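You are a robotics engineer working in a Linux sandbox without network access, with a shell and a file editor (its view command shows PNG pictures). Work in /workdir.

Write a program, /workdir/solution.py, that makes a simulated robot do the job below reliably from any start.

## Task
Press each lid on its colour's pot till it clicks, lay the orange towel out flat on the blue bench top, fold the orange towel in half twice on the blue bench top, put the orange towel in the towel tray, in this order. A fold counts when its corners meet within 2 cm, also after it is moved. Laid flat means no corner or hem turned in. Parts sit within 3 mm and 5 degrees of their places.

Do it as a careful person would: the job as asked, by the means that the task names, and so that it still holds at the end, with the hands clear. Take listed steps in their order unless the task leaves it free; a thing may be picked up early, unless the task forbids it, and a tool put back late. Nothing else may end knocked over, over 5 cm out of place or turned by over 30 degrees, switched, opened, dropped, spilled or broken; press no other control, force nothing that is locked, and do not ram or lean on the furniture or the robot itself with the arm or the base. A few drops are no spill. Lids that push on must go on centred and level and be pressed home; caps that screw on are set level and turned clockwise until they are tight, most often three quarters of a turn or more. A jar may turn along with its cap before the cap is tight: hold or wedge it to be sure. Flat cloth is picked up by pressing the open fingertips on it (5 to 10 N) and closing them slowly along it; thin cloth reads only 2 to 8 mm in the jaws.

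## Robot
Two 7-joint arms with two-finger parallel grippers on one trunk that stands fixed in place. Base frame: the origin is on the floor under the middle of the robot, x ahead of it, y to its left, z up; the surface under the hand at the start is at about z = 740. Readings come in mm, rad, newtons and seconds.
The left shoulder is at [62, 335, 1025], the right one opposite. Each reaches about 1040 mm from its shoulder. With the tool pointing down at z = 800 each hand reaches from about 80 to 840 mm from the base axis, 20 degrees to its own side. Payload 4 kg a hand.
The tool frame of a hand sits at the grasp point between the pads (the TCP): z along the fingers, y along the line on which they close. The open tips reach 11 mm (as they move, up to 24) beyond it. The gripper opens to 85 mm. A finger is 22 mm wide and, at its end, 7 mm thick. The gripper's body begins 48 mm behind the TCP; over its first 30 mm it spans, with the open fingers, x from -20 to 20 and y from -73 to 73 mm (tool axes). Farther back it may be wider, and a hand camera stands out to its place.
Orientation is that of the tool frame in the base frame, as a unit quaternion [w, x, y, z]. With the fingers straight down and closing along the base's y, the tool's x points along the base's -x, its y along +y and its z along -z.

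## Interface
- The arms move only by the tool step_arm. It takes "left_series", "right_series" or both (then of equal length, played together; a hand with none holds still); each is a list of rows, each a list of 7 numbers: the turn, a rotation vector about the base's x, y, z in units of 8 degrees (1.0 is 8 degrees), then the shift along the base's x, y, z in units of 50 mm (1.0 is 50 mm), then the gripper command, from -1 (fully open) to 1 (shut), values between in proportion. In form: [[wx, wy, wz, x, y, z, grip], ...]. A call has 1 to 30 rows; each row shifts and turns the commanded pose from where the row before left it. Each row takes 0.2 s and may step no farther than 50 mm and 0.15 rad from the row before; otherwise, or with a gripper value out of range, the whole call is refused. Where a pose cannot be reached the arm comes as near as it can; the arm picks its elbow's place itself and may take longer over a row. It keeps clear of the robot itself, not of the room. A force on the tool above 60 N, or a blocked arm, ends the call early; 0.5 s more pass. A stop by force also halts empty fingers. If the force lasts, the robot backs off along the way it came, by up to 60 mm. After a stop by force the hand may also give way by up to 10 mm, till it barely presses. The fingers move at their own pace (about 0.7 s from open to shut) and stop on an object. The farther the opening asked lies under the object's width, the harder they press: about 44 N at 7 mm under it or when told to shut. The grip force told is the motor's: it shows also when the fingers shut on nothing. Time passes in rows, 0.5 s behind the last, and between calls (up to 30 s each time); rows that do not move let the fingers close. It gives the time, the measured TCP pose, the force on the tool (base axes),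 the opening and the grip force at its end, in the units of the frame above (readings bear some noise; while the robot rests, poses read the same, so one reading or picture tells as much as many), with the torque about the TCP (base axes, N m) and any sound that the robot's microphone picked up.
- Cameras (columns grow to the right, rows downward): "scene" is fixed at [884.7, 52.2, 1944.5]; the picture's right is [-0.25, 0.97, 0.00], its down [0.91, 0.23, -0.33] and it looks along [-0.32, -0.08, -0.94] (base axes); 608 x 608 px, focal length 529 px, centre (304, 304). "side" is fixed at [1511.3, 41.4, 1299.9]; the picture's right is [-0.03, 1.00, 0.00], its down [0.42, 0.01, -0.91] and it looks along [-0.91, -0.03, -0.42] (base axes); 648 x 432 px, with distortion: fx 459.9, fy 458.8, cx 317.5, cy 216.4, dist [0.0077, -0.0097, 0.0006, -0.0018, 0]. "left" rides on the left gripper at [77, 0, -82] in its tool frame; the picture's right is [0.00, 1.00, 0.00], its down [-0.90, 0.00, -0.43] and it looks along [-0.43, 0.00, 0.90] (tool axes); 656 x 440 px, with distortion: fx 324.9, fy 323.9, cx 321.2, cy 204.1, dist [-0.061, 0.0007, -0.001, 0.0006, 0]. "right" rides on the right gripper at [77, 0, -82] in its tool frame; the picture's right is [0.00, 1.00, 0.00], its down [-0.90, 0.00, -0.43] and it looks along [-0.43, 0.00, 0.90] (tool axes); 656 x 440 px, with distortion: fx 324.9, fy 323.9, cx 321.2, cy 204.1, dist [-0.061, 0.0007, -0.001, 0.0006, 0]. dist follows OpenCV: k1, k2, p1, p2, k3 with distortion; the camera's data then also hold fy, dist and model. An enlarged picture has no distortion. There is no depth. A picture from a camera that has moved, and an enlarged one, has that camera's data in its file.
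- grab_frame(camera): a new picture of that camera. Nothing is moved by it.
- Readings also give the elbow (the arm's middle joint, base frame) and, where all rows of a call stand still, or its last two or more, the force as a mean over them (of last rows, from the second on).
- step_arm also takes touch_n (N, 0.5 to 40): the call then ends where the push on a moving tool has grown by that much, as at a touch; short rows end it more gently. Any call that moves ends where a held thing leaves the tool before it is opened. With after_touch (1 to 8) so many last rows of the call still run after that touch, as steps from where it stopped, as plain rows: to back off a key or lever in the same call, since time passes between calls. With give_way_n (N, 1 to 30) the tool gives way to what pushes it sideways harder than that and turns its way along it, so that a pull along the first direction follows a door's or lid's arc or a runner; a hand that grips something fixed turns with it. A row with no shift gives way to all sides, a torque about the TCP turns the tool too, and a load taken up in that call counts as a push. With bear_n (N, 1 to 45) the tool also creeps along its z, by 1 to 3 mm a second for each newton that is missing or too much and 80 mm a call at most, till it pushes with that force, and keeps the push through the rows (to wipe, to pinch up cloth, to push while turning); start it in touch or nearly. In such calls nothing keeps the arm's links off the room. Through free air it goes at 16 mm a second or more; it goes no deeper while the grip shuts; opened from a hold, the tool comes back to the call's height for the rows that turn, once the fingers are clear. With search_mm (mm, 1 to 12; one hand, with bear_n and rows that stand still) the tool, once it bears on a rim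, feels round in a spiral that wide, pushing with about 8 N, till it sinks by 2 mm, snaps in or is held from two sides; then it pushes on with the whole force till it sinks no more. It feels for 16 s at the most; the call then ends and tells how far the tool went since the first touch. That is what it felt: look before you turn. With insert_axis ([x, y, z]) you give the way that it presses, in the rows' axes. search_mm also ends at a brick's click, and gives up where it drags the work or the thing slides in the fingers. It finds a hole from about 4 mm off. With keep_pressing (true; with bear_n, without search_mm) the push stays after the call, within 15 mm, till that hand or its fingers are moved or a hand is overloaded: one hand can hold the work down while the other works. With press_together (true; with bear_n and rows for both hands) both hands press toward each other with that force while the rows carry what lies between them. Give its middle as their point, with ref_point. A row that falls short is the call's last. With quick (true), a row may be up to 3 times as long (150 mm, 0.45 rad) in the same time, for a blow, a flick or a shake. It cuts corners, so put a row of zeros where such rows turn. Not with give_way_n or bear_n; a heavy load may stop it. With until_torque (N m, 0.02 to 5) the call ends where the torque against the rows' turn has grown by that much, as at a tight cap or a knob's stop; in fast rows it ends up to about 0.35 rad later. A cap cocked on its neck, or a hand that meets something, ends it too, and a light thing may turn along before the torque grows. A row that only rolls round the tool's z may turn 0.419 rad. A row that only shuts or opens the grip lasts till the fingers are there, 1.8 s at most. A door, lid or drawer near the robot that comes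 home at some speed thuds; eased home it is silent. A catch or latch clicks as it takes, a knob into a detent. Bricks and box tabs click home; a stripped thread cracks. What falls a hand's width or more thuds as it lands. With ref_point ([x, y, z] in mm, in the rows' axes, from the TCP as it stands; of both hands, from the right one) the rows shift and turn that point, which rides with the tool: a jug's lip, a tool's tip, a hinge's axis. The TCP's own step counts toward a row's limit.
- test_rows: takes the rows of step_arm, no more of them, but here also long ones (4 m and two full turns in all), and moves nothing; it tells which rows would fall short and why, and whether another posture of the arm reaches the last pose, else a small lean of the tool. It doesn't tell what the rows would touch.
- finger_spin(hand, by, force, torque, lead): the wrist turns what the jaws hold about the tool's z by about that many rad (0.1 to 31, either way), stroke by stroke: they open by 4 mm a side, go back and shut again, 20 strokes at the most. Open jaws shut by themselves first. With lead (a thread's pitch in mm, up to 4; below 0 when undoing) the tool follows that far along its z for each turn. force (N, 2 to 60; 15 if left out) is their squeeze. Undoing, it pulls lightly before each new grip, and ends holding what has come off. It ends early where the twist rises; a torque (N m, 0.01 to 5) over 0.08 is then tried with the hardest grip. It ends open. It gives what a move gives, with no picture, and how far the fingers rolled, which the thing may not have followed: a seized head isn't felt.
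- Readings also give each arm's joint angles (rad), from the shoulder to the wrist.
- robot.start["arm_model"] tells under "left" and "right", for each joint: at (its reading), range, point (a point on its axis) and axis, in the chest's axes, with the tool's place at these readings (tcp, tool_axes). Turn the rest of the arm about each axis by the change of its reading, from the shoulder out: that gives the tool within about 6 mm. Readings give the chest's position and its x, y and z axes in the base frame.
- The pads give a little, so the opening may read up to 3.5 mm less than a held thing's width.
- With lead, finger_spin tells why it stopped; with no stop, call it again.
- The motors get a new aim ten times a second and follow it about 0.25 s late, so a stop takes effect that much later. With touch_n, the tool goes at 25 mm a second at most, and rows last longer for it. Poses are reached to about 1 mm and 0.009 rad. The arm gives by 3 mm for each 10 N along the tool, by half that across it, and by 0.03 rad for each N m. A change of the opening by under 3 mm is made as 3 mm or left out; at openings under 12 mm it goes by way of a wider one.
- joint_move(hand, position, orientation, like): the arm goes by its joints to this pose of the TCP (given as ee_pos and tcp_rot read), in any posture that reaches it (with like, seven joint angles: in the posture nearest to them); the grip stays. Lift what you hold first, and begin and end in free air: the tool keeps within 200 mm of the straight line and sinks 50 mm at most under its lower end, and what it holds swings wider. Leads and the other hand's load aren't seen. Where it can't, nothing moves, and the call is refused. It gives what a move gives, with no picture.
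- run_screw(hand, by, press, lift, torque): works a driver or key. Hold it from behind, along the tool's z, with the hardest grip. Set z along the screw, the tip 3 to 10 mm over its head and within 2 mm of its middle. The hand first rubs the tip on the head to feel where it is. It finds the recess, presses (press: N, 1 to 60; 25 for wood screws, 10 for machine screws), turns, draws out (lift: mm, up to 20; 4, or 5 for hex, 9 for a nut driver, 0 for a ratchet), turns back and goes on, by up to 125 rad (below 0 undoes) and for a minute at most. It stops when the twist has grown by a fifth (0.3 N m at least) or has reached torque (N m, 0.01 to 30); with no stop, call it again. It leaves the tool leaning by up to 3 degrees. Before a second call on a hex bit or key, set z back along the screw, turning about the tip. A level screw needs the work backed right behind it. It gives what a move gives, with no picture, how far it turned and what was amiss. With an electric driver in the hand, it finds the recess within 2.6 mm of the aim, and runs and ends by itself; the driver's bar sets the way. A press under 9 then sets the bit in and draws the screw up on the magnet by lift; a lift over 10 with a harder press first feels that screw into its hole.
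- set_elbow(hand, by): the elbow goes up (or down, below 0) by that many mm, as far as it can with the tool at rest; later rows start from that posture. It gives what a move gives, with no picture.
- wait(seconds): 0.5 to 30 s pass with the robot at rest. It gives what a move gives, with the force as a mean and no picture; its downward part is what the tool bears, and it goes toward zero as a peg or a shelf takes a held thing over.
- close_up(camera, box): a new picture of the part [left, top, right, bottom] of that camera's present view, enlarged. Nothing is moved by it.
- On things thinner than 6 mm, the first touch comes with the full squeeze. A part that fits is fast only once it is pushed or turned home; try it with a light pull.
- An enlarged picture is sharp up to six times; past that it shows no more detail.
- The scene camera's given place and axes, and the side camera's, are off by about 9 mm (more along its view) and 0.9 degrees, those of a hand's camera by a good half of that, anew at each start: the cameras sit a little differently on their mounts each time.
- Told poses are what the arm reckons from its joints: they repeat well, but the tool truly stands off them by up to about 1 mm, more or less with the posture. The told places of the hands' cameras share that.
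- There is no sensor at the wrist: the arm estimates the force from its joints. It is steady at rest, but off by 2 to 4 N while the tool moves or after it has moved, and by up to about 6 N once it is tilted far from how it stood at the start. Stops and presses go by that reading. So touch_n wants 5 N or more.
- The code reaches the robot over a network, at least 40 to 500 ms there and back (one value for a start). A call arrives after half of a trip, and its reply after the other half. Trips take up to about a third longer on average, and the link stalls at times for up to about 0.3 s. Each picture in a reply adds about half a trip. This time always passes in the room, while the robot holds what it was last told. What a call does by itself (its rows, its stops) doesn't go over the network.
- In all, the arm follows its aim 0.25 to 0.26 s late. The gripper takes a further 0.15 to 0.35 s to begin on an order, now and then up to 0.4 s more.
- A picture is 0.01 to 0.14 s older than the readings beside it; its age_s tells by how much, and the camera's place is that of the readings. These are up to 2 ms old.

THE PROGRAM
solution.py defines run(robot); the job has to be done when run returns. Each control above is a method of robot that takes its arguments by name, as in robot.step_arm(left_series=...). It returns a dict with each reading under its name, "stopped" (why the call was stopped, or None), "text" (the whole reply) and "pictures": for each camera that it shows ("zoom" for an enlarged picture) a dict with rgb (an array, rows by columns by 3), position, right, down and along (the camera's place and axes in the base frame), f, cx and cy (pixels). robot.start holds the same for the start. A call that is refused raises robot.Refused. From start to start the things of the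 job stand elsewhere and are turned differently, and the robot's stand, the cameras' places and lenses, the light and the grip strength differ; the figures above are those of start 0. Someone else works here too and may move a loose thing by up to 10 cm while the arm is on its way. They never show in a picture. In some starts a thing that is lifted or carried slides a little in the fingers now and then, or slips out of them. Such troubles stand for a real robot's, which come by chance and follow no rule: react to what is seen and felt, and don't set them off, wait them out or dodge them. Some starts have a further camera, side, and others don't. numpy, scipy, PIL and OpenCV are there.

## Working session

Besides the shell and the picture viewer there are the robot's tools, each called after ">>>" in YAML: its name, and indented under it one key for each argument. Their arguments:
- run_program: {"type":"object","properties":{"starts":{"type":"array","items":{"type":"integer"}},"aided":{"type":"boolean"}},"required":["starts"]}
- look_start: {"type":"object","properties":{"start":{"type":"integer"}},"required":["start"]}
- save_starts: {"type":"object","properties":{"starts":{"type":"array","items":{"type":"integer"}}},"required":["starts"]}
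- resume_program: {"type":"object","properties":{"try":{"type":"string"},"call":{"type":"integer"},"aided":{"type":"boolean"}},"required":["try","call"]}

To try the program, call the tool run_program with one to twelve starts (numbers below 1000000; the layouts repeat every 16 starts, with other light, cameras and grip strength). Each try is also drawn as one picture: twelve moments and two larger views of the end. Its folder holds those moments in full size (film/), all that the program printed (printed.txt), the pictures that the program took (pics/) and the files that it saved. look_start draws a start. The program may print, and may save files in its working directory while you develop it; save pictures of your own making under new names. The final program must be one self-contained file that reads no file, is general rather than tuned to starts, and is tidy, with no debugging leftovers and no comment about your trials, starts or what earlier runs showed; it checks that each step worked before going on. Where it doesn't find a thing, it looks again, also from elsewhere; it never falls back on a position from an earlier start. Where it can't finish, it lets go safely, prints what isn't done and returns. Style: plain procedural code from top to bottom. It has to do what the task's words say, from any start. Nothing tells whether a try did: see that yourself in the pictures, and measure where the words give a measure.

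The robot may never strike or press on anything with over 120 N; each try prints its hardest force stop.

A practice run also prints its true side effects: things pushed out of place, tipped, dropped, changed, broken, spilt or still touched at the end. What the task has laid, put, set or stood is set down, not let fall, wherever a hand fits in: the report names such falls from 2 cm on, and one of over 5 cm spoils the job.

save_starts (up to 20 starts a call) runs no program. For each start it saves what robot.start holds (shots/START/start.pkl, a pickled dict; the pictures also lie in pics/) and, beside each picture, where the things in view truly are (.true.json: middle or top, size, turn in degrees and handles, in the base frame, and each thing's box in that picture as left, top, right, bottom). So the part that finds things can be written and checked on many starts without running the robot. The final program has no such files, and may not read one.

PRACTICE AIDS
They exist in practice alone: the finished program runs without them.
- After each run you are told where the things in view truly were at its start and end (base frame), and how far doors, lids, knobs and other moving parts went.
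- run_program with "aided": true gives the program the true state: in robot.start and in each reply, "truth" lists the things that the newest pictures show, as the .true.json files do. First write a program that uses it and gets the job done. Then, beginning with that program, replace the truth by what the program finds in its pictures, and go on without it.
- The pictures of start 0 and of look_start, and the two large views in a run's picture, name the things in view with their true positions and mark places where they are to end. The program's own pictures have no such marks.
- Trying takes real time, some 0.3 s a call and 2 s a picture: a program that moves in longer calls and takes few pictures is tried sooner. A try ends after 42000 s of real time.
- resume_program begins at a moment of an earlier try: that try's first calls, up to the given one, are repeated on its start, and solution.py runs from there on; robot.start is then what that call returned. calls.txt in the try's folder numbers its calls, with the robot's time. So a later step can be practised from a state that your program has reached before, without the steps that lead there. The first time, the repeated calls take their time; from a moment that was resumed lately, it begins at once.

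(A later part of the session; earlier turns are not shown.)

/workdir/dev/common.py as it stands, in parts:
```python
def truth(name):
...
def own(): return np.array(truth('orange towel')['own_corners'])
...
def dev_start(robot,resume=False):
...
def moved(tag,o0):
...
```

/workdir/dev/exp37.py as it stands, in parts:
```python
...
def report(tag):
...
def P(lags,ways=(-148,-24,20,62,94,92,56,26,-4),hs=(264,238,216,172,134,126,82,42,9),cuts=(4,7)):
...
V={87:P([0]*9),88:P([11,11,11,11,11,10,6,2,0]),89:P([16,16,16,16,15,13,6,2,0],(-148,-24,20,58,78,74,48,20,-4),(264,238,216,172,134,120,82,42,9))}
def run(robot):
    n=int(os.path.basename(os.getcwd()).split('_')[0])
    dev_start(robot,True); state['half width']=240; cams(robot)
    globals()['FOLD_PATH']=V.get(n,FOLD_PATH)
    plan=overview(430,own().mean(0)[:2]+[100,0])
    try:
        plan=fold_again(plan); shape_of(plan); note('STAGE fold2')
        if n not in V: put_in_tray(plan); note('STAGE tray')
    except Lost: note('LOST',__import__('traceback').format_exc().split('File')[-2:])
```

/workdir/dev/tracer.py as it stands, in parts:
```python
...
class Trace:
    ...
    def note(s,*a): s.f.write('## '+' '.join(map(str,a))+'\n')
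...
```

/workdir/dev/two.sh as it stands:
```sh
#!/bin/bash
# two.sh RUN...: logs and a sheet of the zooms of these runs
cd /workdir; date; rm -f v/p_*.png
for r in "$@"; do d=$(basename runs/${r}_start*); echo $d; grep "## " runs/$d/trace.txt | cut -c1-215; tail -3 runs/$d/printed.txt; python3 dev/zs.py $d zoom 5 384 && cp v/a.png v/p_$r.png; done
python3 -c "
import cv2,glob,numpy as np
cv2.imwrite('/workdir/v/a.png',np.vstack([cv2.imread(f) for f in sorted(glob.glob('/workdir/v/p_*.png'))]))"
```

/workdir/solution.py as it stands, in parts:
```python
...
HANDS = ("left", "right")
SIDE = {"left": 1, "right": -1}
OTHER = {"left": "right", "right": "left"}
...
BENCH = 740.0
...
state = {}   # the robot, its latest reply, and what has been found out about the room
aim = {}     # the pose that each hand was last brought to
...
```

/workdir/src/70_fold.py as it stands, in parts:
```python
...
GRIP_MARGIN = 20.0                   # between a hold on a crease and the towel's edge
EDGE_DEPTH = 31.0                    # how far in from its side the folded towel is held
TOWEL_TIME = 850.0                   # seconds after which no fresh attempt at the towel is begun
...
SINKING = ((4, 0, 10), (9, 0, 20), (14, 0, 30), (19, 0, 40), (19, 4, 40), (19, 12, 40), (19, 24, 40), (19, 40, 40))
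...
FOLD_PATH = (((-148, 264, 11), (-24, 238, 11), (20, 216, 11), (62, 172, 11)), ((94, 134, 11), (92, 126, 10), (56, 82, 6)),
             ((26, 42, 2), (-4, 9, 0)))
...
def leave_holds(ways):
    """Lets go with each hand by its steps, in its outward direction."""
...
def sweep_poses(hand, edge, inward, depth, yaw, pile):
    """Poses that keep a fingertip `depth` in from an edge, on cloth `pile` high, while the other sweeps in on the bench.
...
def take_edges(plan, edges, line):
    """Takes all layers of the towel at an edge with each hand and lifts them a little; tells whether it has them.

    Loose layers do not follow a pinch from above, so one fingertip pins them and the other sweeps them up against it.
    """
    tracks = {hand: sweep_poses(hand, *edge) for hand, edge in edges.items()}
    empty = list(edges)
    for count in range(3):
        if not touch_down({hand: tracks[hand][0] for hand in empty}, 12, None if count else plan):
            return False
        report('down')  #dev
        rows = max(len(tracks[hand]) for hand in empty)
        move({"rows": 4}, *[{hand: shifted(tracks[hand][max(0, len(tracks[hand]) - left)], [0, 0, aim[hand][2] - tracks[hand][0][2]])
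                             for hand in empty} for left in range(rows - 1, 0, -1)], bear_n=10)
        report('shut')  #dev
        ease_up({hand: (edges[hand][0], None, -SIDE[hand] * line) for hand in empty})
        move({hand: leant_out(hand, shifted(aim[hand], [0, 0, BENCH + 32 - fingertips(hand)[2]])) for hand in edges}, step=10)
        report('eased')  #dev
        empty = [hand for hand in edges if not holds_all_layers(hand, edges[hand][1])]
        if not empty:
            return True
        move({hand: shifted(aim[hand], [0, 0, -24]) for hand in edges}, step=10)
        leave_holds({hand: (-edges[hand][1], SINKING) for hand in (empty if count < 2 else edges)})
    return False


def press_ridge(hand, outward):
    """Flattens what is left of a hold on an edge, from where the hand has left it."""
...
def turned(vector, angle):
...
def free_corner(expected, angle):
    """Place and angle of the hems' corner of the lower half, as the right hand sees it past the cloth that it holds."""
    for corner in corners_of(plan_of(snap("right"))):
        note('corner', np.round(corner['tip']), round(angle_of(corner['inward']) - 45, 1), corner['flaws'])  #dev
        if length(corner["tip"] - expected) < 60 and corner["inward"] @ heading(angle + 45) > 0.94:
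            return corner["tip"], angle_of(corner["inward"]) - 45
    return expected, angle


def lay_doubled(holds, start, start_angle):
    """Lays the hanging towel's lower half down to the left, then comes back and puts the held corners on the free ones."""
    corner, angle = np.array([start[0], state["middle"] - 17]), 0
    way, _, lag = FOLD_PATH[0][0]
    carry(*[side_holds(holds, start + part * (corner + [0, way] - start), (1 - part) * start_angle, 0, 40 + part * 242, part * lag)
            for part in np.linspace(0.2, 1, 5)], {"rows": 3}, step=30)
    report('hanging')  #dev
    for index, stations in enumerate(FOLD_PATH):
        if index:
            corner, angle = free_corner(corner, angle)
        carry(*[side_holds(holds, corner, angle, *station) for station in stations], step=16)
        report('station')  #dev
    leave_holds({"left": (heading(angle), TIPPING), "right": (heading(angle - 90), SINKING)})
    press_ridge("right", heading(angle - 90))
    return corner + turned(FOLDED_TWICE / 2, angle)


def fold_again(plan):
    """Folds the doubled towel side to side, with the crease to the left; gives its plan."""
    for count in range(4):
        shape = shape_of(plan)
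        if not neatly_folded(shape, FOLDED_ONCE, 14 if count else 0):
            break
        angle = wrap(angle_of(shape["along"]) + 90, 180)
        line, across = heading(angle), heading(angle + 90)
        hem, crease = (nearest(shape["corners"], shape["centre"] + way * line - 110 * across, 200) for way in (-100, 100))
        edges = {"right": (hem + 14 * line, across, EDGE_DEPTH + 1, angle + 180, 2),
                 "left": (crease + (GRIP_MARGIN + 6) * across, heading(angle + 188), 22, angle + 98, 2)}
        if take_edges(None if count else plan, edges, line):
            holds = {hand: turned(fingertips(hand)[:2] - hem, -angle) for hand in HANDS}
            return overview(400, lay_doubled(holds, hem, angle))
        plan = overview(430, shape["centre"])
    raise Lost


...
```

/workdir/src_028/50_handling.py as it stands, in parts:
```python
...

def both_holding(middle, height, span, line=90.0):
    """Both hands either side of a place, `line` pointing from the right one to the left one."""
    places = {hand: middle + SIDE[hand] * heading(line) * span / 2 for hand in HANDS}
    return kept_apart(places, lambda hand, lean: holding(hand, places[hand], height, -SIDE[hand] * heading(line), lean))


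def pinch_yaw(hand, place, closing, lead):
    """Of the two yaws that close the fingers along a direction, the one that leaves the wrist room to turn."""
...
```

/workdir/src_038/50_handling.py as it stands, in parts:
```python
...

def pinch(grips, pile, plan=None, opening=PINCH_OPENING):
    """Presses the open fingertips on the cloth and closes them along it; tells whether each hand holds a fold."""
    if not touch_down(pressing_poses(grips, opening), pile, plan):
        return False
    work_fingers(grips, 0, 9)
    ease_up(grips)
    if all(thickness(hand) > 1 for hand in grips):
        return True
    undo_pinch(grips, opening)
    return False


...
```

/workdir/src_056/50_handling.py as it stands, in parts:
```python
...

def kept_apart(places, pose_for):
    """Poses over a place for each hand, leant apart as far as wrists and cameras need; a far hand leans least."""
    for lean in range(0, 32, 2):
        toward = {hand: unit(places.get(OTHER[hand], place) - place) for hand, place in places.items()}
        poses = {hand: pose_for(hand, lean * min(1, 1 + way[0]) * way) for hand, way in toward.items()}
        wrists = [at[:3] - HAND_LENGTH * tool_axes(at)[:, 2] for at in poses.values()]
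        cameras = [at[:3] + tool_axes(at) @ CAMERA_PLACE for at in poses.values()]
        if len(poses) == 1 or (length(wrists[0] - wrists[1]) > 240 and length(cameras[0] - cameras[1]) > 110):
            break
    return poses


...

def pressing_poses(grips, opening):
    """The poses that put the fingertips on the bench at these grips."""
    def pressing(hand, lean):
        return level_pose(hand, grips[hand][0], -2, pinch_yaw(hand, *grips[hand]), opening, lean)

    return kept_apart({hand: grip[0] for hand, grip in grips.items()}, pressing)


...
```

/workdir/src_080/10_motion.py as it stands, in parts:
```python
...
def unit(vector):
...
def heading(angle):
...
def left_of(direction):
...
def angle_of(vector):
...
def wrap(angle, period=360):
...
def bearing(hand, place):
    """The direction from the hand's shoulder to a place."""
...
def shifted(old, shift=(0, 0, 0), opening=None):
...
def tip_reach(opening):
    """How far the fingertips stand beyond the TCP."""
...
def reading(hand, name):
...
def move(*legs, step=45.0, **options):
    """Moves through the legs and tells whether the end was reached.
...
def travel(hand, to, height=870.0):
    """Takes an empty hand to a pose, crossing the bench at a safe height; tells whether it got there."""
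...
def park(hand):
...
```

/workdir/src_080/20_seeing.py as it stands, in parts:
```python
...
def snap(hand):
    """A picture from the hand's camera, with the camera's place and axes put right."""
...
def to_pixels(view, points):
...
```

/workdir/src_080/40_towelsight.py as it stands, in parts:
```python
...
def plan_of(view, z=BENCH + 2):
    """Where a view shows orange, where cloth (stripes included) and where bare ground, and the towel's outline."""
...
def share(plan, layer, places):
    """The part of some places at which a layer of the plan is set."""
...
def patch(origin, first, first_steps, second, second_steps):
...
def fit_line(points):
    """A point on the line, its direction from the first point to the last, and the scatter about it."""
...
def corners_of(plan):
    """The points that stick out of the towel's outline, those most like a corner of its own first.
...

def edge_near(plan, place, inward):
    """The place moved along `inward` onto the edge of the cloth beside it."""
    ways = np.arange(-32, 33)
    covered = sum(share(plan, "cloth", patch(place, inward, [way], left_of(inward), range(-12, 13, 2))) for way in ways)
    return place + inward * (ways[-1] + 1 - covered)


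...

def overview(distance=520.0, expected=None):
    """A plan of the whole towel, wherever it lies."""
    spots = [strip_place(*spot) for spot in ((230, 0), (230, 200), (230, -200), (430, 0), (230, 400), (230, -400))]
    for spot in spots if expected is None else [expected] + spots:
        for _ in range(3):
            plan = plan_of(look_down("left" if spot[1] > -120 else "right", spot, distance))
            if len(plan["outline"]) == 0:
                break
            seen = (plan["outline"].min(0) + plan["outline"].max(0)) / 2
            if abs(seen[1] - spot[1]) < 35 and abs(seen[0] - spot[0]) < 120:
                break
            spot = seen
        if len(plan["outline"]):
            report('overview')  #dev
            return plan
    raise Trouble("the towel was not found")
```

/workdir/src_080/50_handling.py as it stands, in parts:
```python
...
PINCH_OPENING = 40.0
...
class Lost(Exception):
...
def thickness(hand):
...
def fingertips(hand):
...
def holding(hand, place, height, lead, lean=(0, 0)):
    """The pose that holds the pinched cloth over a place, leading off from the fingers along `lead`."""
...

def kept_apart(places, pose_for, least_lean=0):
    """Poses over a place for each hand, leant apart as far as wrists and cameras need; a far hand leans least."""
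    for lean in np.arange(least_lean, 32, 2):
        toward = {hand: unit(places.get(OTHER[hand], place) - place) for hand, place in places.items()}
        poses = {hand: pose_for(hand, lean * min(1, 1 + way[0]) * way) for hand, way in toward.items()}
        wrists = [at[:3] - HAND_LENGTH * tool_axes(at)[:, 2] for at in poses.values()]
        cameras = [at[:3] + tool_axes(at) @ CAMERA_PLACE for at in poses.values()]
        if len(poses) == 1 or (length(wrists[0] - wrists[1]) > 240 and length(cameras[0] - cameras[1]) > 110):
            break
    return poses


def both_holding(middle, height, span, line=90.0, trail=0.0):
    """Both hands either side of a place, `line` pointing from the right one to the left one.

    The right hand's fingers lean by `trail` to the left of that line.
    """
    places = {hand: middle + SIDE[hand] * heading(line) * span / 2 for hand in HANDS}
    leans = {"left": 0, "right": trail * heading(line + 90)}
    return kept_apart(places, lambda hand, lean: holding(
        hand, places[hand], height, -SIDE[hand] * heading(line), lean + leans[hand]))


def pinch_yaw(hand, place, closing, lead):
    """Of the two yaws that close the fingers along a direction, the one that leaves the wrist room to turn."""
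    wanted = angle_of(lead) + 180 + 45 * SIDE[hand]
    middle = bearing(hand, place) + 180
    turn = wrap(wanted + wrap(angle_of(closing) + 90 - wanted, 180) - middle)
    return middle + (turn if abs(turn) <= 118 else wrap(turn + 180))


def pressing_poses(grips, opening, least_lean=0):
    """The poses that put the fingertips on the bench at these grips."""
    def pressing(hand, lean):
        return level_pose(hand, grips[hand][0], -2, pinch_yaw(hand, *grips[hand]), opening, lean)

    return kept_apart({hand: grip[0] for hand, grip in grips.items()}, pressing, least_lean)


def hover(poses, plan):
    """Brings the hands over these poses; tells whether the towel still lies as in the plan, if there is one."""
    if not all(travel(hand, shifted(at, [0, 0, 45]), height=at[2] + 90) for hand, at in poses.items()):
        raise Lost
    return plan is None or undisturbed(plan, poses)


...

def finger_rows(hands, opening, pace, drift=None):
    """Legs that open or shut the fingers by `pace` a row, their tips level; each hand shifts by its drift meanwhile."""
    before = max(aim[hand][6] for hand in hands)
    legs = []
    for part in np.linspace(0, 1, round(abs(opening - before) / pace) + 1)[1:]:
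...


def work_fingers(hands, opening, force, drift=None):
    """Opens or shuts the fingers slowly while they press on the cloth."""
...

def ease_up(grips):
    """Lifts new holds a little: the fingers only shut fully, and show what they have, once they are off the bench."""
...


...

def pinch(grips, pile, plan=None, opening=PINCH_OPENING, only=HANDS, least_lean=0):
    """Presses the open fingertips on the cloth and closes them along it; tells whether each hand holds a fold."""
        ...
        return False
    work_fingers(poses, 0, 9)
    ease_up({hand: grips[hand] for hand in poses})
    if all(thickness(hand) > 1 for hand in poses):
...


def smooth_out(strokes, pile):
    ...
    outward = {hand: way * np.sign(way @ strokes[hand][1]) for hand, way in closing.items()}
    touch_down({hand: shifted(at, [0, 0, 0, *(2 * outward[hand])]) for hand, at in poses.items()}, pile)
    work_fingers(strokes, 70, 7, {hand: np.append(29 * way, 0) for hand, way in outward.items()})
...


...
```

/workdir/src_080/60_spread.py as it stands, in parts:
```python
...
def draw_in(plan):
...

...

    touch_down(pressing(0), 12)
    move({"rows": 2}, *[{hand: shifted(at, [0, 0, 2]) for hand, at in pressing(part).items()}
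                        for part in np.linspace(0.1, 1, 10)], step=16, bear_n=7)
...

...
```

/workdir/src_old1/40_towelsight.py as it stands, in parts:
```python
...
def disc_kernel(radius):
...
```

```bash
cd /workdir && python3 - <<'E'
import re
p='src/40_towelsight.py'; t=open(p).read()
old=t[t.index('def edge_near'):t.index('def overview')]
new='''def edge_near(plan, place, inward, reach):
    """The place moved along `inward`, by `reach` at most, onto the edge of the cloth; as it is where none shows."""
    covered = [share(plan, "cloth", patch(place, inward, [way], left_of(inward), range(-8, 9, 2))) > 0.5
               for way in range(-reach, reach)]
    return place + inward * (np.argmax(covered) - reach if np.argmax(covered) else 0)


def undisturbed(plan, close_plan):
    """Whether a closer look shows the towel where the plan has it."""
    roomy = {"cloth": cv2.dilate(plan["cloth"], disc_kernel(12))}
    note('undisturbed', len(close_plan['outline']) and round(share(roomy, 'cloth', close_plan['outline']), 3))  #dev
    return len(close_plan["outline"]) > 0 and share(roomy, "cloth", close_plan["outline"]) > 0.9


'''
open(p,'w').write(t.replace(old,new))
p='src/50_handling.py'; t=open(p).read()
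old=t[t.index('def hover'):t.index('def finger_rows')]
new='''def hover(poses):
    if not all(travel(hand, shifted(at, [0, 0, 45]), height=at[2] + 90) for hand, at in poses.items()):
        raise Lost


def touch_down(poses, pile):
    """Brings the hovering fingertips down on cloth that is at most `pile` high."""
    move({hand: shifted(at, [0, 0, pile + 6]) for hand, at in poses.items()}, step=20)
    move(poses, step=5, touch_n=6)


'''
t=t.replace(old,new)
old=t[t.index('def pinch(grips'):t.index('    work_fingers(poses, 0, 9)')]
new='''def pinch(grips, pile, plan=None, opening=PINCH_OPENING):
    """Presses the open fingertips on the cloth and closes them along it; tells whether each hand holds a fold.

    With a plan, it first makes sure that the towel has not been moved.
    """
    poses = pressing_poses(grips, opening)
    hover(poses)
    if plan and not all(undisturbed(plan, plan_of(snap(hand), BENCH + 4)) for hand in grips):
        return False
    touch_down(poses, pile)
'''
t=t.replace(old,new).replace("ease_up({hand: grips[hand] for hand in poses})","ease_up(grips)")
t=t.replace('''    touch_down({hand: shifted(at, [0, 0, 0, *(2 * outward[hand])])''','''    hover(poses)
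    touch_down({hand: shifted(at, [0, 0, 0, *(2 * outward[hand])])''')
t=t.replace("def kept_apart(places, pose_for, least_lean=0):","def kept_apart(places, pose_for):").replace("np.arange(least_lean, 32, 2)","range(0, 32, 2)")
t=t.replace("def pressing_poses(grips, opening, least_lean=0):","def pressing_poses(grips, opening):").replace("pressing, least_lean)","pressing)")
old=t[t.index('def both_holding'):t.index('def pinch_yaw')]
new='''def both_holding(middle, height, span, line=90.0):
    """Both hands either side of a place, `line` pointing from the right one to the left one."""
    places = {hand: middle + SIDE[hand] * heading(line) * span / 2 for hand in HANDS}
    return kept_apart(places, lambda hand, lean: holding(hand, places[hand], height, -SIDE[hand] * heading(line), lean))


'''
t=t.replace(old,new)
open(p,'w').write(t)
p='src/60_spread.py'; t=open(p).read()
t=t.replace("    touch_down(pressing(0), 12)\n","    hover(pressing(0))\n    touch_down(pressing(0), 12)\n"); open(p,'w').write(t)
p='src/70_fold.py'; t=open(p).read()
old=t[t.index('    tracks = {hand: sweep_poses(hand, *edge) for'):t.index("        report('down')")]
new='''    empty = list(edges)
    for count in range(3):
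        hover({hand: sweep_poses(hand, *edges[hand])[0] for hand in empty})
        seen = {hand: plan_of(snap(hand), BENCH + 3) for hand in empty}
        if plan and not count and not all(undisturbed(plan, close_plan) for close_plan in seen.values()):
            return False
        if "right" in empty:
            note('edge was', np.round(edges['right'][0], 1))  #dev
            edges["right"] = (edge_near(seen["right"], *edges["right"][:2], 20), *edges["right"][1:])
            note('edge is', np.round(edges['right'][0], 1))  #dev
        tracks = {hand: sweep_poses(hand, *edges[hand]) for hand in empty}
        touch_down({hand: tracks[hand][0] for hand in empty}, 12)
'''
t=t.replace(old,new)
old=t[t.index('    for corner in corners_of(plan_of(snap("right"))):'):t.index('def lay_doubled')]
new='''    plan = plan_of(snap("right"))
    start, line, scatter = fit_line(np.array([edge_near(plan, expected + way * heading(angle), heading(angle + 90), 70)
                                              for way in (40, 60, 80, 100)]))
    on_side = start + (expected - start) @ line * line
    corner = edge_near(plan, on_side + 20 * left_of(line), line, 40) - 20 * left_of(line)
    note('corner', np.round(corner), round(angle_of(line), 1), round(scatter, 1))  #dev
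    return (corner, angle_of(line)) if scatter < 3 and line @ heading(angle) > 0.94 else (expected, angle)


'''
t=t.replace(old,new)
t=t.replace('''            holds = {hand: turned(fingertips(hand)[:2] - hem, -angle) for hand in HANDS}''','''            hem = edges["right"][0] - 14 * line
            holds = {hand: turned(fingertips(hand)[:2] - hem, -angle) for hand in HANDS}''')
t=t.replace("EDGE_DEPTH = 31.0 ","EDGE_DEPTH = 36.0 ").replace("across, EDGE_DEPTH + 1, angle + 180, 2)","across, EDGE_DEPTH, angle + 180, 2)")
open(p,'w').write(t)
p='dev/exp37.py'; t=open(p).read()
t=t.replace(t[t.index('V={87'):t.index('def run')],"V={88:dict(FOLD_PATH=P([0]*9)),89:dict(FOLD_PATH=P([11,11,11,11,11,10,6,2,0]),EDGE_DEPTH=40),90:dict(FOLD_PATH=P([6,6,6,6,6,5,3,1,0]),EDGE_DEPTH=33)}\n")
t=t.replace("globals()['FOLD_PATH']=V.get(n,FOLD_PATH)","globals().update(V.get(n,{}))")
open(p,'w').write(t)
E
grep -n "touch_down\|hover(" src/*.py | cut -c1-140; python3 build.py dev/common.py dev/exp37.py
```

```text
src/50_handling.py:96:def hover(poses):
src/50_handling.py:101:def touch_down(poses, pile):
src/50_handling.py:171:    hover(poses)
src/50_handling.py:174:    touch_down(poses, pile)
src/50_handling.py:189:    hover(poses)
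src/50_handling.py:190:    touch_down({hand: shifted(at, [0, 0, 0, *(2 * outward[hand])]) for hand, at in poses.items()}, pile)
src/60_spread.py:146:    hover(pressing(0))
src/60_spread.py:147:    touch_down(pressing(0), 12)
src/70_fold.py:91:        hover({hand: sweep_poses(hand, *edges[hand])[0] for hand in empty})
src/70_fold.py:100:        touch_down({hand: tracks[hand][0] for hand in empty}, 12)
1717 lines
```

>>> resume_program:
  try: "080_start113"
  call: 260
  aided: true

```text
start 113: the program ran to its end; ended at 530 s after 39 calls; force stops 0; side effects: none; picture: runs/088_start113/film.png
truly, at the start (base frame, mm): red pot lid middle [498.0, -451.0, 746.0], turned -143.0 degrees; yellow pot lid middle [761.0, -437.0, 746.0], turned 164.0 degrees; green pot lid middle [372.0, -310.0, 746.0], turned 126.0 degrees; purple pot lid middle [460.0, -354.0, 746.0], turned -104.0 degrees; orange towel middle [543.0, 25.0, 758.0], its own corners [[528.0, -24.0, 741.0], [603.0, -65.0, 762.0], [643.0, 60.0, 741.0], [446.0, 154.0, 741.0]], 26% lying open; blue bench top top [680.0, 50.0, 740.0], turned -90.0 degrees; tray top [537.0, 434.0, 744.0], turned -109.0 degrees; towel tray middle [537.0, 434.0, 757.0], turned -109.0 degrees
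truly, at the end (base frame, mm): red pot lid middle [406.0, -250.0, 783.0], turned -114.0 degrees; yellow pot lid middle [482.0, -250.0, 783.0], turned -176.0 degrees; green pot lid middle [558.0, -250.0, 783.0], turned 130.0 degrees; purple pot lid middle [634.0, -250.0, 783.0], turned -93.0 degrees; orange towel middle [464.0, 48.0, 745.0], its own corners [[370.0, 0.0, 746.0], [366.0, -31.0, 743.0], [362.0, -25.0, 741.0], [369.0, -16.0, 744.0]], 26% lying open; blue bench top top [680.0, 50.0, 740.0], turned -90.0 degrees; tray top [537.0, 434.0, 744.0], turned -109.0 degrees; towel tray middle [537.0, 434.0, 757.0], turned -109.0 degrees
```

>>> resume_program:
  try: "080_start113"
  call: 260
  aided: true

```text
start 113: the program ran to its end; ended at 531 s after 39 calls; force stops 0; side effects: none; picture: runs/089_start113/film.png
truly, at the start (base frame, mm): red pot lid middle [498.0, -451.0, 746.0], turned -143.0 degrees; yellow pot lid middle [761.0, -437.0, 746.0], turned 164.0 degrees; green pot lid middle [372.0, -310.0, 746.0], turned 126.0 degrees; purple pot lid middle [460.0, -354.0, 746.0], turned -104.0 degrees; orange towel middle [543.0, 25.0, 758.0], its own corners [[528.0, -24.0, 741.0], [603.0, -65.0, 762.0], [643.0, 60.0, 741.0], [446.0, 154.0, 741.0]], 26% lying open; blue bench top top [680.0, 50.0, 740.0], turned -90.0 degrees; tray top [537.0, 434.0, 744.0], turned -109.0 degrees; towel tray middle [537.0, 434.0, 757.0], turned -109.0 degrees
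truly, at the end (base frame, mm): red pot lid middle [406.0, -250.0, 783.0], turned -114.0 degrees; yellow pot lid middle [482.0, -250.0, 783.0], turned -176.0 degrees; green pot lid middle [558.0, -250.0, 783.0], turned 130.0 degrees; purple pot lid middle [634.0, -250.0, 783.0], turned -93.0 degrees; orange towel middle [459.0, 30.0, 746.0], its own corners [[360.0, -32.0, 744.0], [359.0, -44.0, 741.0], [352.0, -35.0, 741.0], [361.0, -37.0, 744.0]], 26% lying open; blue bench top top [680.0, 50.0, 740.0], turned -90.0 degrees; tray top [537.0, 434.0, 744.0], turned -109.0 degrees; towel tray middle [537.0, 434.0, 757.0], turned -109.0 degrees
```

>>> resume_program:
  try: "080_start113"
  call: 260
  aided: true

```text
start 113: the program ran to its end; ended at 533 s after 40 calls; force stops 0; side effects: none; picture: runs/090_start113/film.png
truly, at the start (base frame, mm): red pot lid middle [498.0, -451.0, 746.0], turned -143.0 degrees; yellow pot lid middle [761.0, -437.0, 746.0], turned 164.0 degrees; green pot lid middle [372.0, -310.0, 746.0], turned 126.0 degrees; purple pot lid middle [460.0, -354.0, 746.0], turned -104.0 degrees; orange towel middle [543.0, 25.0, 758.0], its own corners [[528.0, -24.0, 741.0], [603.0, -65.0, 762.0], [643.0, 60.0, 741.0], [446.0, 154.0, 741.0]], 26% lying open; blue bench top top [680.0, 50.0, 740.0], turned -90.0 degrees; tray top [537.0, 434.0, 744.0], turned -109.0 degrees; towel tray middle [537.0, 434.0, 757.0], turned -109.0 degrees
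truly, at the end (base frame, mm): red pot lid middle [406.0, -250.0, 783.0], turned -114.0 degrees; yellow pot lid middle [482.0, -250.0, 783.0], turned -176.0 degrees; green pot lid middle [558.0, -250.0, 783.0], turned 130.0 degrees; purple pot lid middle [634.0, -250.0, 783.0], turned -93.0 degrees; orange towel middle [467.0, 43.0, 745.0], its own corners [[370.0, -11.0, 748.0], [373.0, -41.0, 743.0], [367.0, -31.0, 741.0], [370.0, -27.0, 744.0]], 27% lying open; blue bench top top [680.0, 50.0, 740.0], turned -90.0 degrees; tray top [537.0, 434.0, 744.0], turned -109.0 degrees; towel tray middle [537.0, 434.0, 757.0], turned -109.0 degrees
```

```bash
cd /workdir && bash dev/two.sh 088 089 090
```

```text
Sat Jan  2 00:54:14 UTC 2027
088_start113
## LG overview tips [392, -555, 249] [466, 107, 315] [[367, -117, 1], [367, 176, 1], [364, 178, 2], [364, -120, 2]] most 298 85.2 85.2 [0. 0.] [ -0. -23.]
## shape [469.  25.] 90 [293.8 209.4] [4.8 0.5] [3.3 3.9 0.9 0.8] 1.1
## undisturbed 1.0
## undisturbed 1.0
## edge was [ 376.9 -123.9]
## edge is [ 376.9 -118.9]
## pinched right [ 377. -119.] w 2.7 g 30.2 lean 6 twist -180
## pinched left [572. -94.] w 2.4 g 30.1 lean 6 twist 82
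## LG eased tips [377, -83, 32] [550, -98, 33] [[370, -84, 32], [367, 171, 1], [362, 170, 1], [366, -84, 37]] most 258 2.7 2.4 [-0.  6.] [-6. -1.]
## layers right 2.7 0.0
## layers left 2.4 0.0
## LG hanging tips [377, -103, 285] [550, -116, 253] [[370, -104, 283], [366, -109, 25], [377, -103, 21], [365, -104, 286]] most 265 2.4 2.4 [16. -1.] [ 3. -2.]
## LG station tips [376, 107, 175] [551, 94, 143] [[370, 107, 174], [367, -22, 3], [363, -17, 2], [364, 107, 177]] most 217 2.4 2.4 [12. -1.] [-0. -0.]
## corner [366. -24.] 2.9 0.0
## LG station tips [375, 68, 84] [548, 64, 62] [[368, 67, 83], [367, -23, 2], [363, -18, 2], [363, 67, 87]] most 124 2.4 2.4 [12. -1.] [ 0. -0.]
## corner [366. -25.] 3.7 0.3
## LG station tips [378, 8, 12] [551, 6, 9] [[371, 7, 11], [367, -29, 4], [363, -23, 1], [366, 7, 14]] most 37 2.4 2.4 [12.  0.] [-0.  0.]
## LG released tips [379, -12, 53] [587, 9, 69] [[370, 2, 7], [365, -31, 4], [361, -25, 2], [368, -15, 6]] most 34 40.5 29.7 [12.  0.] [-0. -0.]
## LG after press tips [379, -26, 52] [587, 9, 69] [[370, 0, 6], [366, -31, 3], [362, -25, 1], [369, -16, 4]] most 31 40.5 29.7 [12.  0.] [-0. -0.]
## LG overview tips [392, -555, 249] [467, 130, 284] [[370, 0, 6], [366, -31, 3], [362, -25, 1], [369, -16, 4]] most 31 85.2 85.2 [0. 0.] [  0. -23.]
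## shape [463.  43.] 3 [207.4 144.1] [13.8  4.3] [0.5 0.9 3.3 1.1] 1.4
## STAGE fold2
4
089_start113
## LG overview tips [392, -555, 249] [466, 107, 315] [[367, -117, 1], [367, 176, 1], [364, 178, 2], [364, -120, 2]] most 298 85.2 85.2 [0. 0.] [ -0. -23.]
## shape [469.  25.] 90 [293.8 209.4] [4.8 0.5] [3.3 3.9 0.9 0.8] 1.1
## undisturbed 1.0
## undisturbed 1.0
## edge was [ 376.9 -123.9]
## edge is [ 376.9 -118.9]
## pinched right [ 377. -119.] w 3.9 g 29.5 lean 6 twist -180
## pinched left [572. -94.] w 2.4 g 29.6 lean 6 twist 82
## LG eased tips [377, -80, 32] [550, -97, 32] [[369, -81, 31], [368, 172, 1], [361, 170, 1], [365, -81, 39]] most 256 3.9 2.4 [-0.  6.] [-6. -1.]
## layers right 3.9 0.0
## layers left 2.4 0.0
## LG hanging tips [384, -104, 286] [550, -152, 255] [[377, -104, 281], [367, -110, 26], [367, -108, 26], [370, -102, 288]] most 262 3.9 2.4 [19. -6.] [ 6. -7.]
## LG station tips [383, 107, 174] [551, 58, 142] [[375, 108, 171], [361, -34, 3], [354, -27, 2], [370, 109, 179]] most 227 3.9 2.4 [11. -3.] [0. 0.]
## corner [356. -35.] -0.9 0.8
## LG station tips [375, 57, 85] [545, 21, 62] [[368, 57, 81], [361, -34, 3], [354, -27, 2], [362, 58, 89]] most 126 3.9 2.4 [12. -3.] [-0. -0.]
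## corner [356. -35.] -1.7 0.3
## LG station tips [371, 0, 11] [543, -20, 9] [[364, -1, 7], [358, -40, 2], [351, -31, 2], [358, -1, 15]] most 41 3.9 2.4 [12. -1.] [0. 0.]
## LG released tips [370, -19, 53] [579, -21, 70] [[360, -20, 4], [359, -44, 3], [352, -35, 1], [358, -25, 9]] most 24 40.5 30.0 [12. -1.] [ 0. -0.]
## LG after press tips [370, -32, 53] [579, -21, 70] [[360, -32, 4], [359, -44, 1], [352, -35, 1], [361, -37, 4]] most 12 40.5 30.3 [12. -1.] [ 0. -0.]
## LG overview tips [392, -555, 248] [465, 109, 284] [[360, -32, 4], [359, -44, 1], [352, -35, 1], [361, -37, 4]] most 12 85.2 84.9 [-0.  0.] [ -0. -23.]
## shape [460.  26.] -1 [212.1 144.3] [1.5 6.6] [0.4 0.7 6.8 0.7] 3.4
## STAGE fold2
4
090_start113
## LG overview tips [392, -555, 249] [466, 107, 315] [[367, -117, 1], [367, 176, 1], [364, 178, 2], [364, -120, 2]] most 298 85.2 85.2 [0. 0.] [ -0. -23.]
## shape [469.  25.] 90 [293.9 209.4] [4.8 0.5] [3.3 3.9 0.9 0.8] 1.1
## undisturbed 1.0
## undisturbed 1.0
## edge was [ 376.9 -123.9]
## edge is [ 376.9 -118.9]
## slack [('right', 3.6, 6.7)]
## pinched right [ 377. -119.] w 2.7 g 25.6 lean 6 twist 180
## pinched left [572. -94.] w 2.4 g 30.0 lean 6 twist 82
## LG eased tips [377, -86, 32] [550, -97, 33] [[369, -87, 35], [370, 174, 1], [367, 175, 2], [365, -87, 37]] most 264 2.7 2.4 [-0.  6.] [-6. -1.]
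## layers right 2.7 0.0
## layers left 2.4 0.0
## LG hanging tips [381, -108, 285] [551, -135, 255] [[373, -107, 285], [374, -119, 25], [377, -116, 22], [369, -107, 286]] most 264 2.7 2.4 [18. -3.] [ 4. -4.]
## LG station tips [380, 103, 174] [551, 74, 142] [[372, 104, 175], [370, -31, 3], [365, -22, 2], [368, 104, 176]] most 219 2.7 2.4 [12. -2.] [0. 0.]
## corner [369. -32.] 3.7 0.3
## LG station tips [378, 57, 83] [551, 50, 62] [[370, 57, 84], [370, -31, 3], [365, -22, 2], [366, 57, 85]] most 120 2.7 2.4 [12. -1.] [-0.  0.]
## corner [369. -34.] 5.4 0.5
## LG station tips [380, -4, 11] [553, 3, 9] [[373, -5, 12], [377, -39, 4], [372, -31, 2], [369, -6, 13]] most 35 2.7 2.4 [12.  0.] [ 0. -0.]
## LG released tips [382, -23, 53] [588, 7, 70] [[372, -11, 18], [373, -40, 4], [367, -31, 2], [370, -21, 8]] most 32 39.6 29.7 [12.  0.] [ 0. -0.]
## LG after press tips [383, -37, 54] [588, 7, 70] [[370, -11, 8], [373, -41, 3], [367, -31, 1], [370, -27, 4]] most 31 39.6 29.7 [12.  0.] [ 0. -0.]
## LG overview tips [392, -555, 248] [468, 124, 285] [[370, -11, 8], [373, -41, 3], [367, -31, 1], [370, -27, 4]] most 31 84.9 85.2 [-0.  0.] [ -0. -23.]
## shape [467.  40.] 4 [212.1 149.8] [ 7.7 10.9] [0.3 2.7 6.4 2.7] 3.1
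## STAGE fold2
4
```

View /workdir/v/a.png

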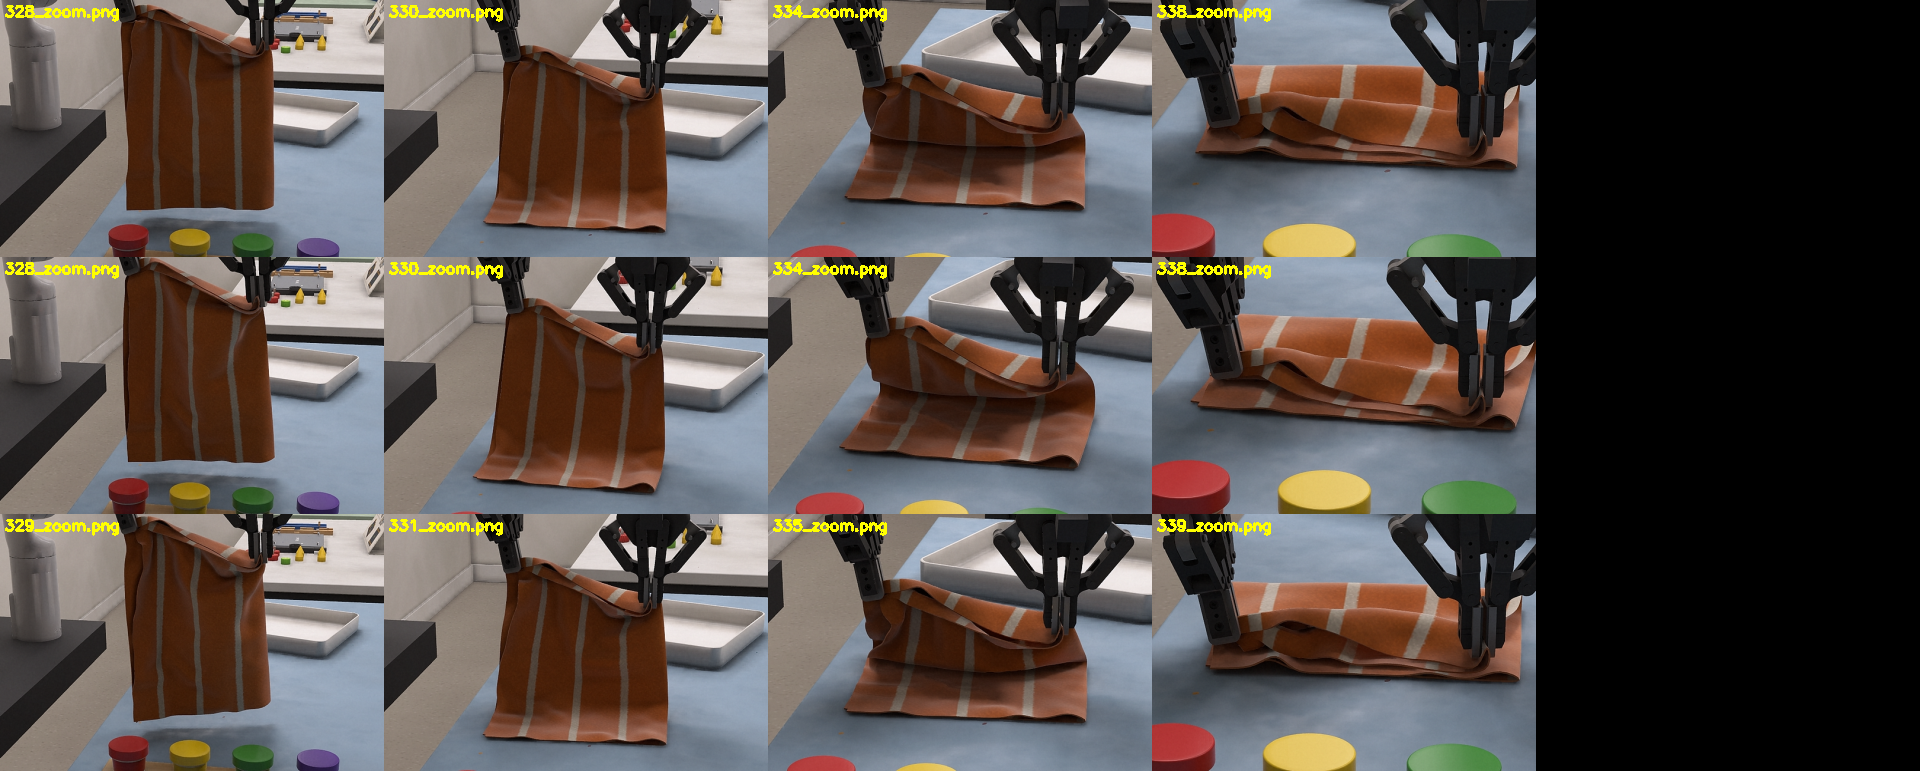

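```bash
cd /workdir && cat dev/zs.py; grep -n "grab" runs/088_start113/trace.txt | cut -c1-80; ls runs/088_start113 runs/088_start113/film
```

```text
"""zs.py RUN pattern cols width: sheet of a try's pictures"""
import sys,glob,cv2,numpy as np
fs=sorted(glob.glob(f'/workdir/runs/{sys.argv[1]}/pics/*{sys.argv[2]}*.png')); cols=int(sys.argv[3]); W=int(sys.argv[4])
if len(sys.argv)>5: fs=eval('fs['+sys.argv[5]+']')
ims=[]
for f in fs:
    im=cv2.imread(f); H=int(W*0.67); im=cv2.resize(im,(W,H),interpolation=cv2.INTER_AREA); cv2.putText(im,f.split('/')[-1],(4,16),0,.5,(0,255,255),2); ims.append(im)
while len(ims)%cols: ims.append(ims[0]*0)
cv2.imwrite('/workdir/v/a.png',np.vstack([np.hstack(ims[i:i+cols]) for i in range(0,len(ims),cols)])); print(len(fs))
1:1 grab cams camer=side
2:2 grab cams camer=scene
12:5 grab snap<look<look_down<overview camer=left
21:9 grab snap<take_edges<fold_again camer=right
24:11 grab snap<take_edges<fold_again camer=left
55:18 grab snap<holds_all_layers<take_edges<fold_again camer=right
60:20 grab snap<holds_all_layers<take_edges<fold_again camer=left
77:26 grab snap<free_corner<lay_doubled<fold_again camer=right
88:30 grab snap<free_corner<lay_doubled<fold_again camer=right
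114:39 grab snap<look<look_down<overview camer=left
runs/088_start113:
calls.txt
film
film.png
pics
printed.txt
shot_001.pkl
shot_002.pkl
shot_005.pkl
shot_009.pkl
shot_011.pkl
shot_018.pkl
shot_020.pkl
shot_022.pkl
shot_024.pkl
shot_026.pkl
shot_028.pkl
shot_030.pkl
shot_032.pkl
shot_039.pkl
solution.py
trace.txt

runs/088_start113/film:
00_474s.png
01_474s.png
02_475s.png
03_475s.png
04_475s.png
05_503s.png
06_503s.png
07_530s.png
08_530s.png
09_530s.png
10_530s.png
11_530s.png
```

```bash
cd /workdir && cat > dev/exp38.py <<'E'
import os
def lz(h,target=None,half=60):
    if target is None: c=(321,204+324*np.tan(np.arctan2(77-12,82+tip_reach(aim[h][6])-4)-np.radians(25.5)))
    else: c=np.clip(to_pixels(snap(h),target)[0],[half*1.5,half],[655-half*1.5,439-half])
    state['robot'].close_up(camera=h,box=[int(c[0]-half*1.5),int(c[1]-half),int(c[0]+half*1.5),int(c[1]+half)])
def cl(tag,h,idx,o,line,inward):
    f=fingertips(h); q=own()
    note('G',h,tag,'tip',round((f[:2]-o)@inward,1),round(f[2]-740,1),'bottom,top',[(round((q[i][:2]-o)@line),round((q[i][:2]-o)@inward),round(q[i][2]-740)) for i in idx],'peak',truth('orange towel')['top_z']-740,'w',thickness(h),'g',float(reading(h,'grasp_force')),'Fz',float(reading(h,'ft_force')[2]))
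def trial(h,idx,line,depth,pile=2,force=10,margin=14):
    q=own(); o=q[idx][:,:2]; inward=-SIDE[h]*left_of(line)
    o=min(o@inward)*inward+np.mean(o@line)*line; edge=o+margin*line
    mid=bearing(h,edge)+180; yaw=mid+wrap(angle_of(line)-mid)
    track=sweep_poses(h,edge,inward,depth,yaw,pile)
    hover({h:track[0]}); touch_down({h:track[0]},12); note('q',reading(h,'joint angles'),aim[h])
    n=len(track); cuts=[0,n-7,n-4,n-2,n-1]
    for a,b in zip(cuts,cuts[1:]):
        dz=aim[h][2]-track[a][2]
        move(*([{'rows':4}] if a==0 else []),*[{h:shifted(p,[0,0,dz])} for p in track[a+1:b+1]],bear_n=force); cl(f'w{round(track[b][6])}',h,idx,o,line,inward); lz(h)
    ease_up({h:(edge,None,inward)}); move({h:shifted(aim[h],[0,0,20])},step=10); cl('lifted',h,idx,o,line,inward); lz(h)
    move({h:shifted(aim[h],[0,0,BENCH+7-fingertips(h)[2]])},step=10)
    leave_holds({h:(-inward,SINKING[:4])}); cl('open',h,idx,o,line,inward); lz(h)
    move({h:shifted(aim[h],[0,0,40])},step=12); cl('released',h,idx,o,line,inward); lz(h,[*(o+15*inward),745],45)
    press_ridge(h,-inward); cl('pressed',h,idx,o,line,inward); lz(h,[*(o+15*inward),745],45)
    move({h:shifted(aim[h],[0,0,80])}); park(h)
V={91:[(34,),(42,)],92:[(42,),(34,)],93:[(48,),(48,)]}
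def run(robot):
    n=int(os.path.basename(os.getcwd()).split('_')[0])
    globals()['report']=lambda tag:None
    dev_start(robot,True); state['half width']=240
    for h,v in zip(('right','left'),V[n]):
        park(OTHER[h]); q=own(); idx=list(np.argsort(-SIDE[h]*q[:,1])[:2]); idx=sorted(idx,key=lambda i:i not in BOTTOM[state['n']])
        a=q[np.argsort(q[:,1])]; line=-left_of(unit((a[2:].mean(0)-a[:2].mean(0))[:2]))
        note('TRIAL',h,v); trial(h,idx,line,*v)
BOTTOM={113:(0,1),115:(2,3),122:(2,3),120:(2,3),112:(0,1),114:(0,1),124:(0,1),125:(0,1)}
E
python3 build.py dev/common.py dev/exp38.py; sed -i 's/zoom 5 384/zoom ${COLS:-5} ${WID:-384}/' dev/two.sh
```

```text
1733 lines
```

>>> resume_program:
  try: "080_start113"
  call: 260
  aided: true

```text
start 113: the program ran to its end; ended at 569 s after 59 calls; force stops 0; side effects: none; picture: runs/091_start113/film.png
truly, at the start (base frame, mm): red pot lid middle [498.0, -451.0, 746.0], turned -143.0 degrees; yellow pot lid middle [761.0, -437.0, 746.0], turned 164.0 degrees; green pot lid middle [372.0, -310.0, 746.0], turned 126.0 degrees; purple pot lid middle [460.0, -354.0, 746.0], turned -104.0 degrees; orange towel middle [543.0, 25.0, 758.0], its own corners [[528.0, -24.0, 741.0], [603.0, -65.0, 762.0], [643.0, 60.0, 741.0], [446.0, 154.0, 741.0]], 26% lying open; blue bench top top [680.0, 50.0, 740.0], turned -90.0 degrees; tray top [537.0, 434.0, 744.0], turned -109.0 degrees; towel tray middle [537.0, 434.0, 757.0], turned -109.0 degrees
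truly, at the end (base frame, mm): red pot lid middle [406.0, -250.0, 783.0], turned -114.0 degrees; yellow pot lid middle [482.0, -250.0, 783.0], turned -176.0 degrees; green pot lid middle [558.0, -250.0, 783.0], turned 130.0 degrees; purple pot lid middle [634.0, -250.0, 783.0], turned -93.0 degrees; orange towel middle [463.0, 27.0, 743.0], its own corners [[370.0, -91.0, 746.0], [360.0, 165.0, 741.0], [357.0, 165.0, 742.0], [357.0, -114.0, 741.0]], 51% lying open; blue bench top top [680.0, 50.0, 740.0], turned -90.0 degrees; tray top [537.0, 434.0, 744.0], turned -109.0 degrees; towel tray middle [537.0, 434.0, 757.0], turned -109.0 degrees
```

```bash
cd /workdir && COLS=4 WID=480 bash dev/two.sh 091
```

```text
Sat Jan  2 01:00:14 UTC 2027
091_start113
## TRIAL right (34,)
## q [ 0.384  0.672 -0.253  2.072  0.307  0.407  2.274] [ 3.80100000e+02 -1.11200000e+02  7.62400000e+02 -1.09531387e-01
## G right w25 tip 22.0 1.1 bottom,top [(2, 10, 1), (0, 10, 6)] peak 15.0 w 25.2 g 1.6 Fz 10.0
## G right w12 tip 27.2 1.4 bottom,top [(2, 21, 1), (0, 21, 6)] peak 20.0 w 12.3 g 0.1 Fz 9.4
## G right w4 tip 32.3 1.6 bottom,top [(4, 32, 1), (0, 31, 5)] peak 21.0 w 3.6 g 5.6 Fz 11.7
## G right w0 tip 33.6 2.1 bottom,top [(4, 33, 1), (0, 33, 5)] peak 22.0 w 3.6 g 5.6 Fz 9.4
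## slack [('right', 3.3, 4.9)]
## pinched right [ 380. -120.] w 2.7 g 29.6 lean 6 twist 90
## G right lifted tip 33.7 31.2 bottom,top [(8, 46, 22), (-2, 33, 33)] peak 46.0 w 2.7 g 29.5 Fz -0.2
## G right open tip 14.4 8.7 bottom,top [(6, 32, 4), (-6, 12, 1)] peak 16.0 w 40.5 g 0.1 Fz 0.6
## G right released tip 14.3 48.2 bottom,top [(6, 32, 4), (-6, 12, 1)] peak 16.0 w 40.5 g 0.0 Fz 0.2
## G right pressed tip 0.6 48.3 bottom,top [(6, 32, 4), (-6, 6, 1)] peak 14.0 w 40.5 g 0.0 Fz 0.0
## TRIAL left (42,)
## q [-0.113  0.827 -0.829  2.142  1.059  0.637  1.663] [ 3.78400000e+02  1.63200000e+02  7.60500000e+02  3.66660236e-03
## G left w25 tip 28.6 0.4 bottom,top [(4, 18, 2), (-1, 17, 6)] peak 17.0 w 25.2 g 1.9 Fz 8.7
## G left w12 tip 36.1 1.0 bottom,top [(4, 30, 1), (-1, 30, 7)] peak 18.0 w 12.9 g 2.1 Fz 10.4
## G left w4 tip 40.6 1.5 bottom,top [(4, 38, 1), (-2, 38, 5)] peak 19.0 w 5.7 g 6.0 Fz 11.7
## G left w0 tip 41.0 1.5 bottom,top [(4, 39, 1), (-2, 39, 5)] peak 19.0 w 5.7 g 5.7 Fz 9.7
## slack [('left', 5.7, 5.5)]
## pinched left [378. 176.] w 3.9 g 29.9 lean 6 twist -90
## G left lifted tip 41.5 31.2 bottom,top [(3, 41, 30), (-3, 40, 34)] peak 48.0 w 3.9 g 29.9 Fz -2.0
## G left open tip 22.4 8.8 bottom,top [(-1, 17, 1), (-5, 18, 5)] peak 18.0 w 39.9 g 0.0 Fz -1.6
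## G left released tip 22.1 48.2 bottom,top [(-1, 17, 1), (-5, 18, 5)] peak 18.0 w 39.9 g 0.1 Fz -1.1
## G left pressed tip 8.7 47.9 bottom,top [(-4, 11, 1), (-7, 11, 2)] peak 13.0 w 39.9 g 0.0 Fz 0.4
16
```

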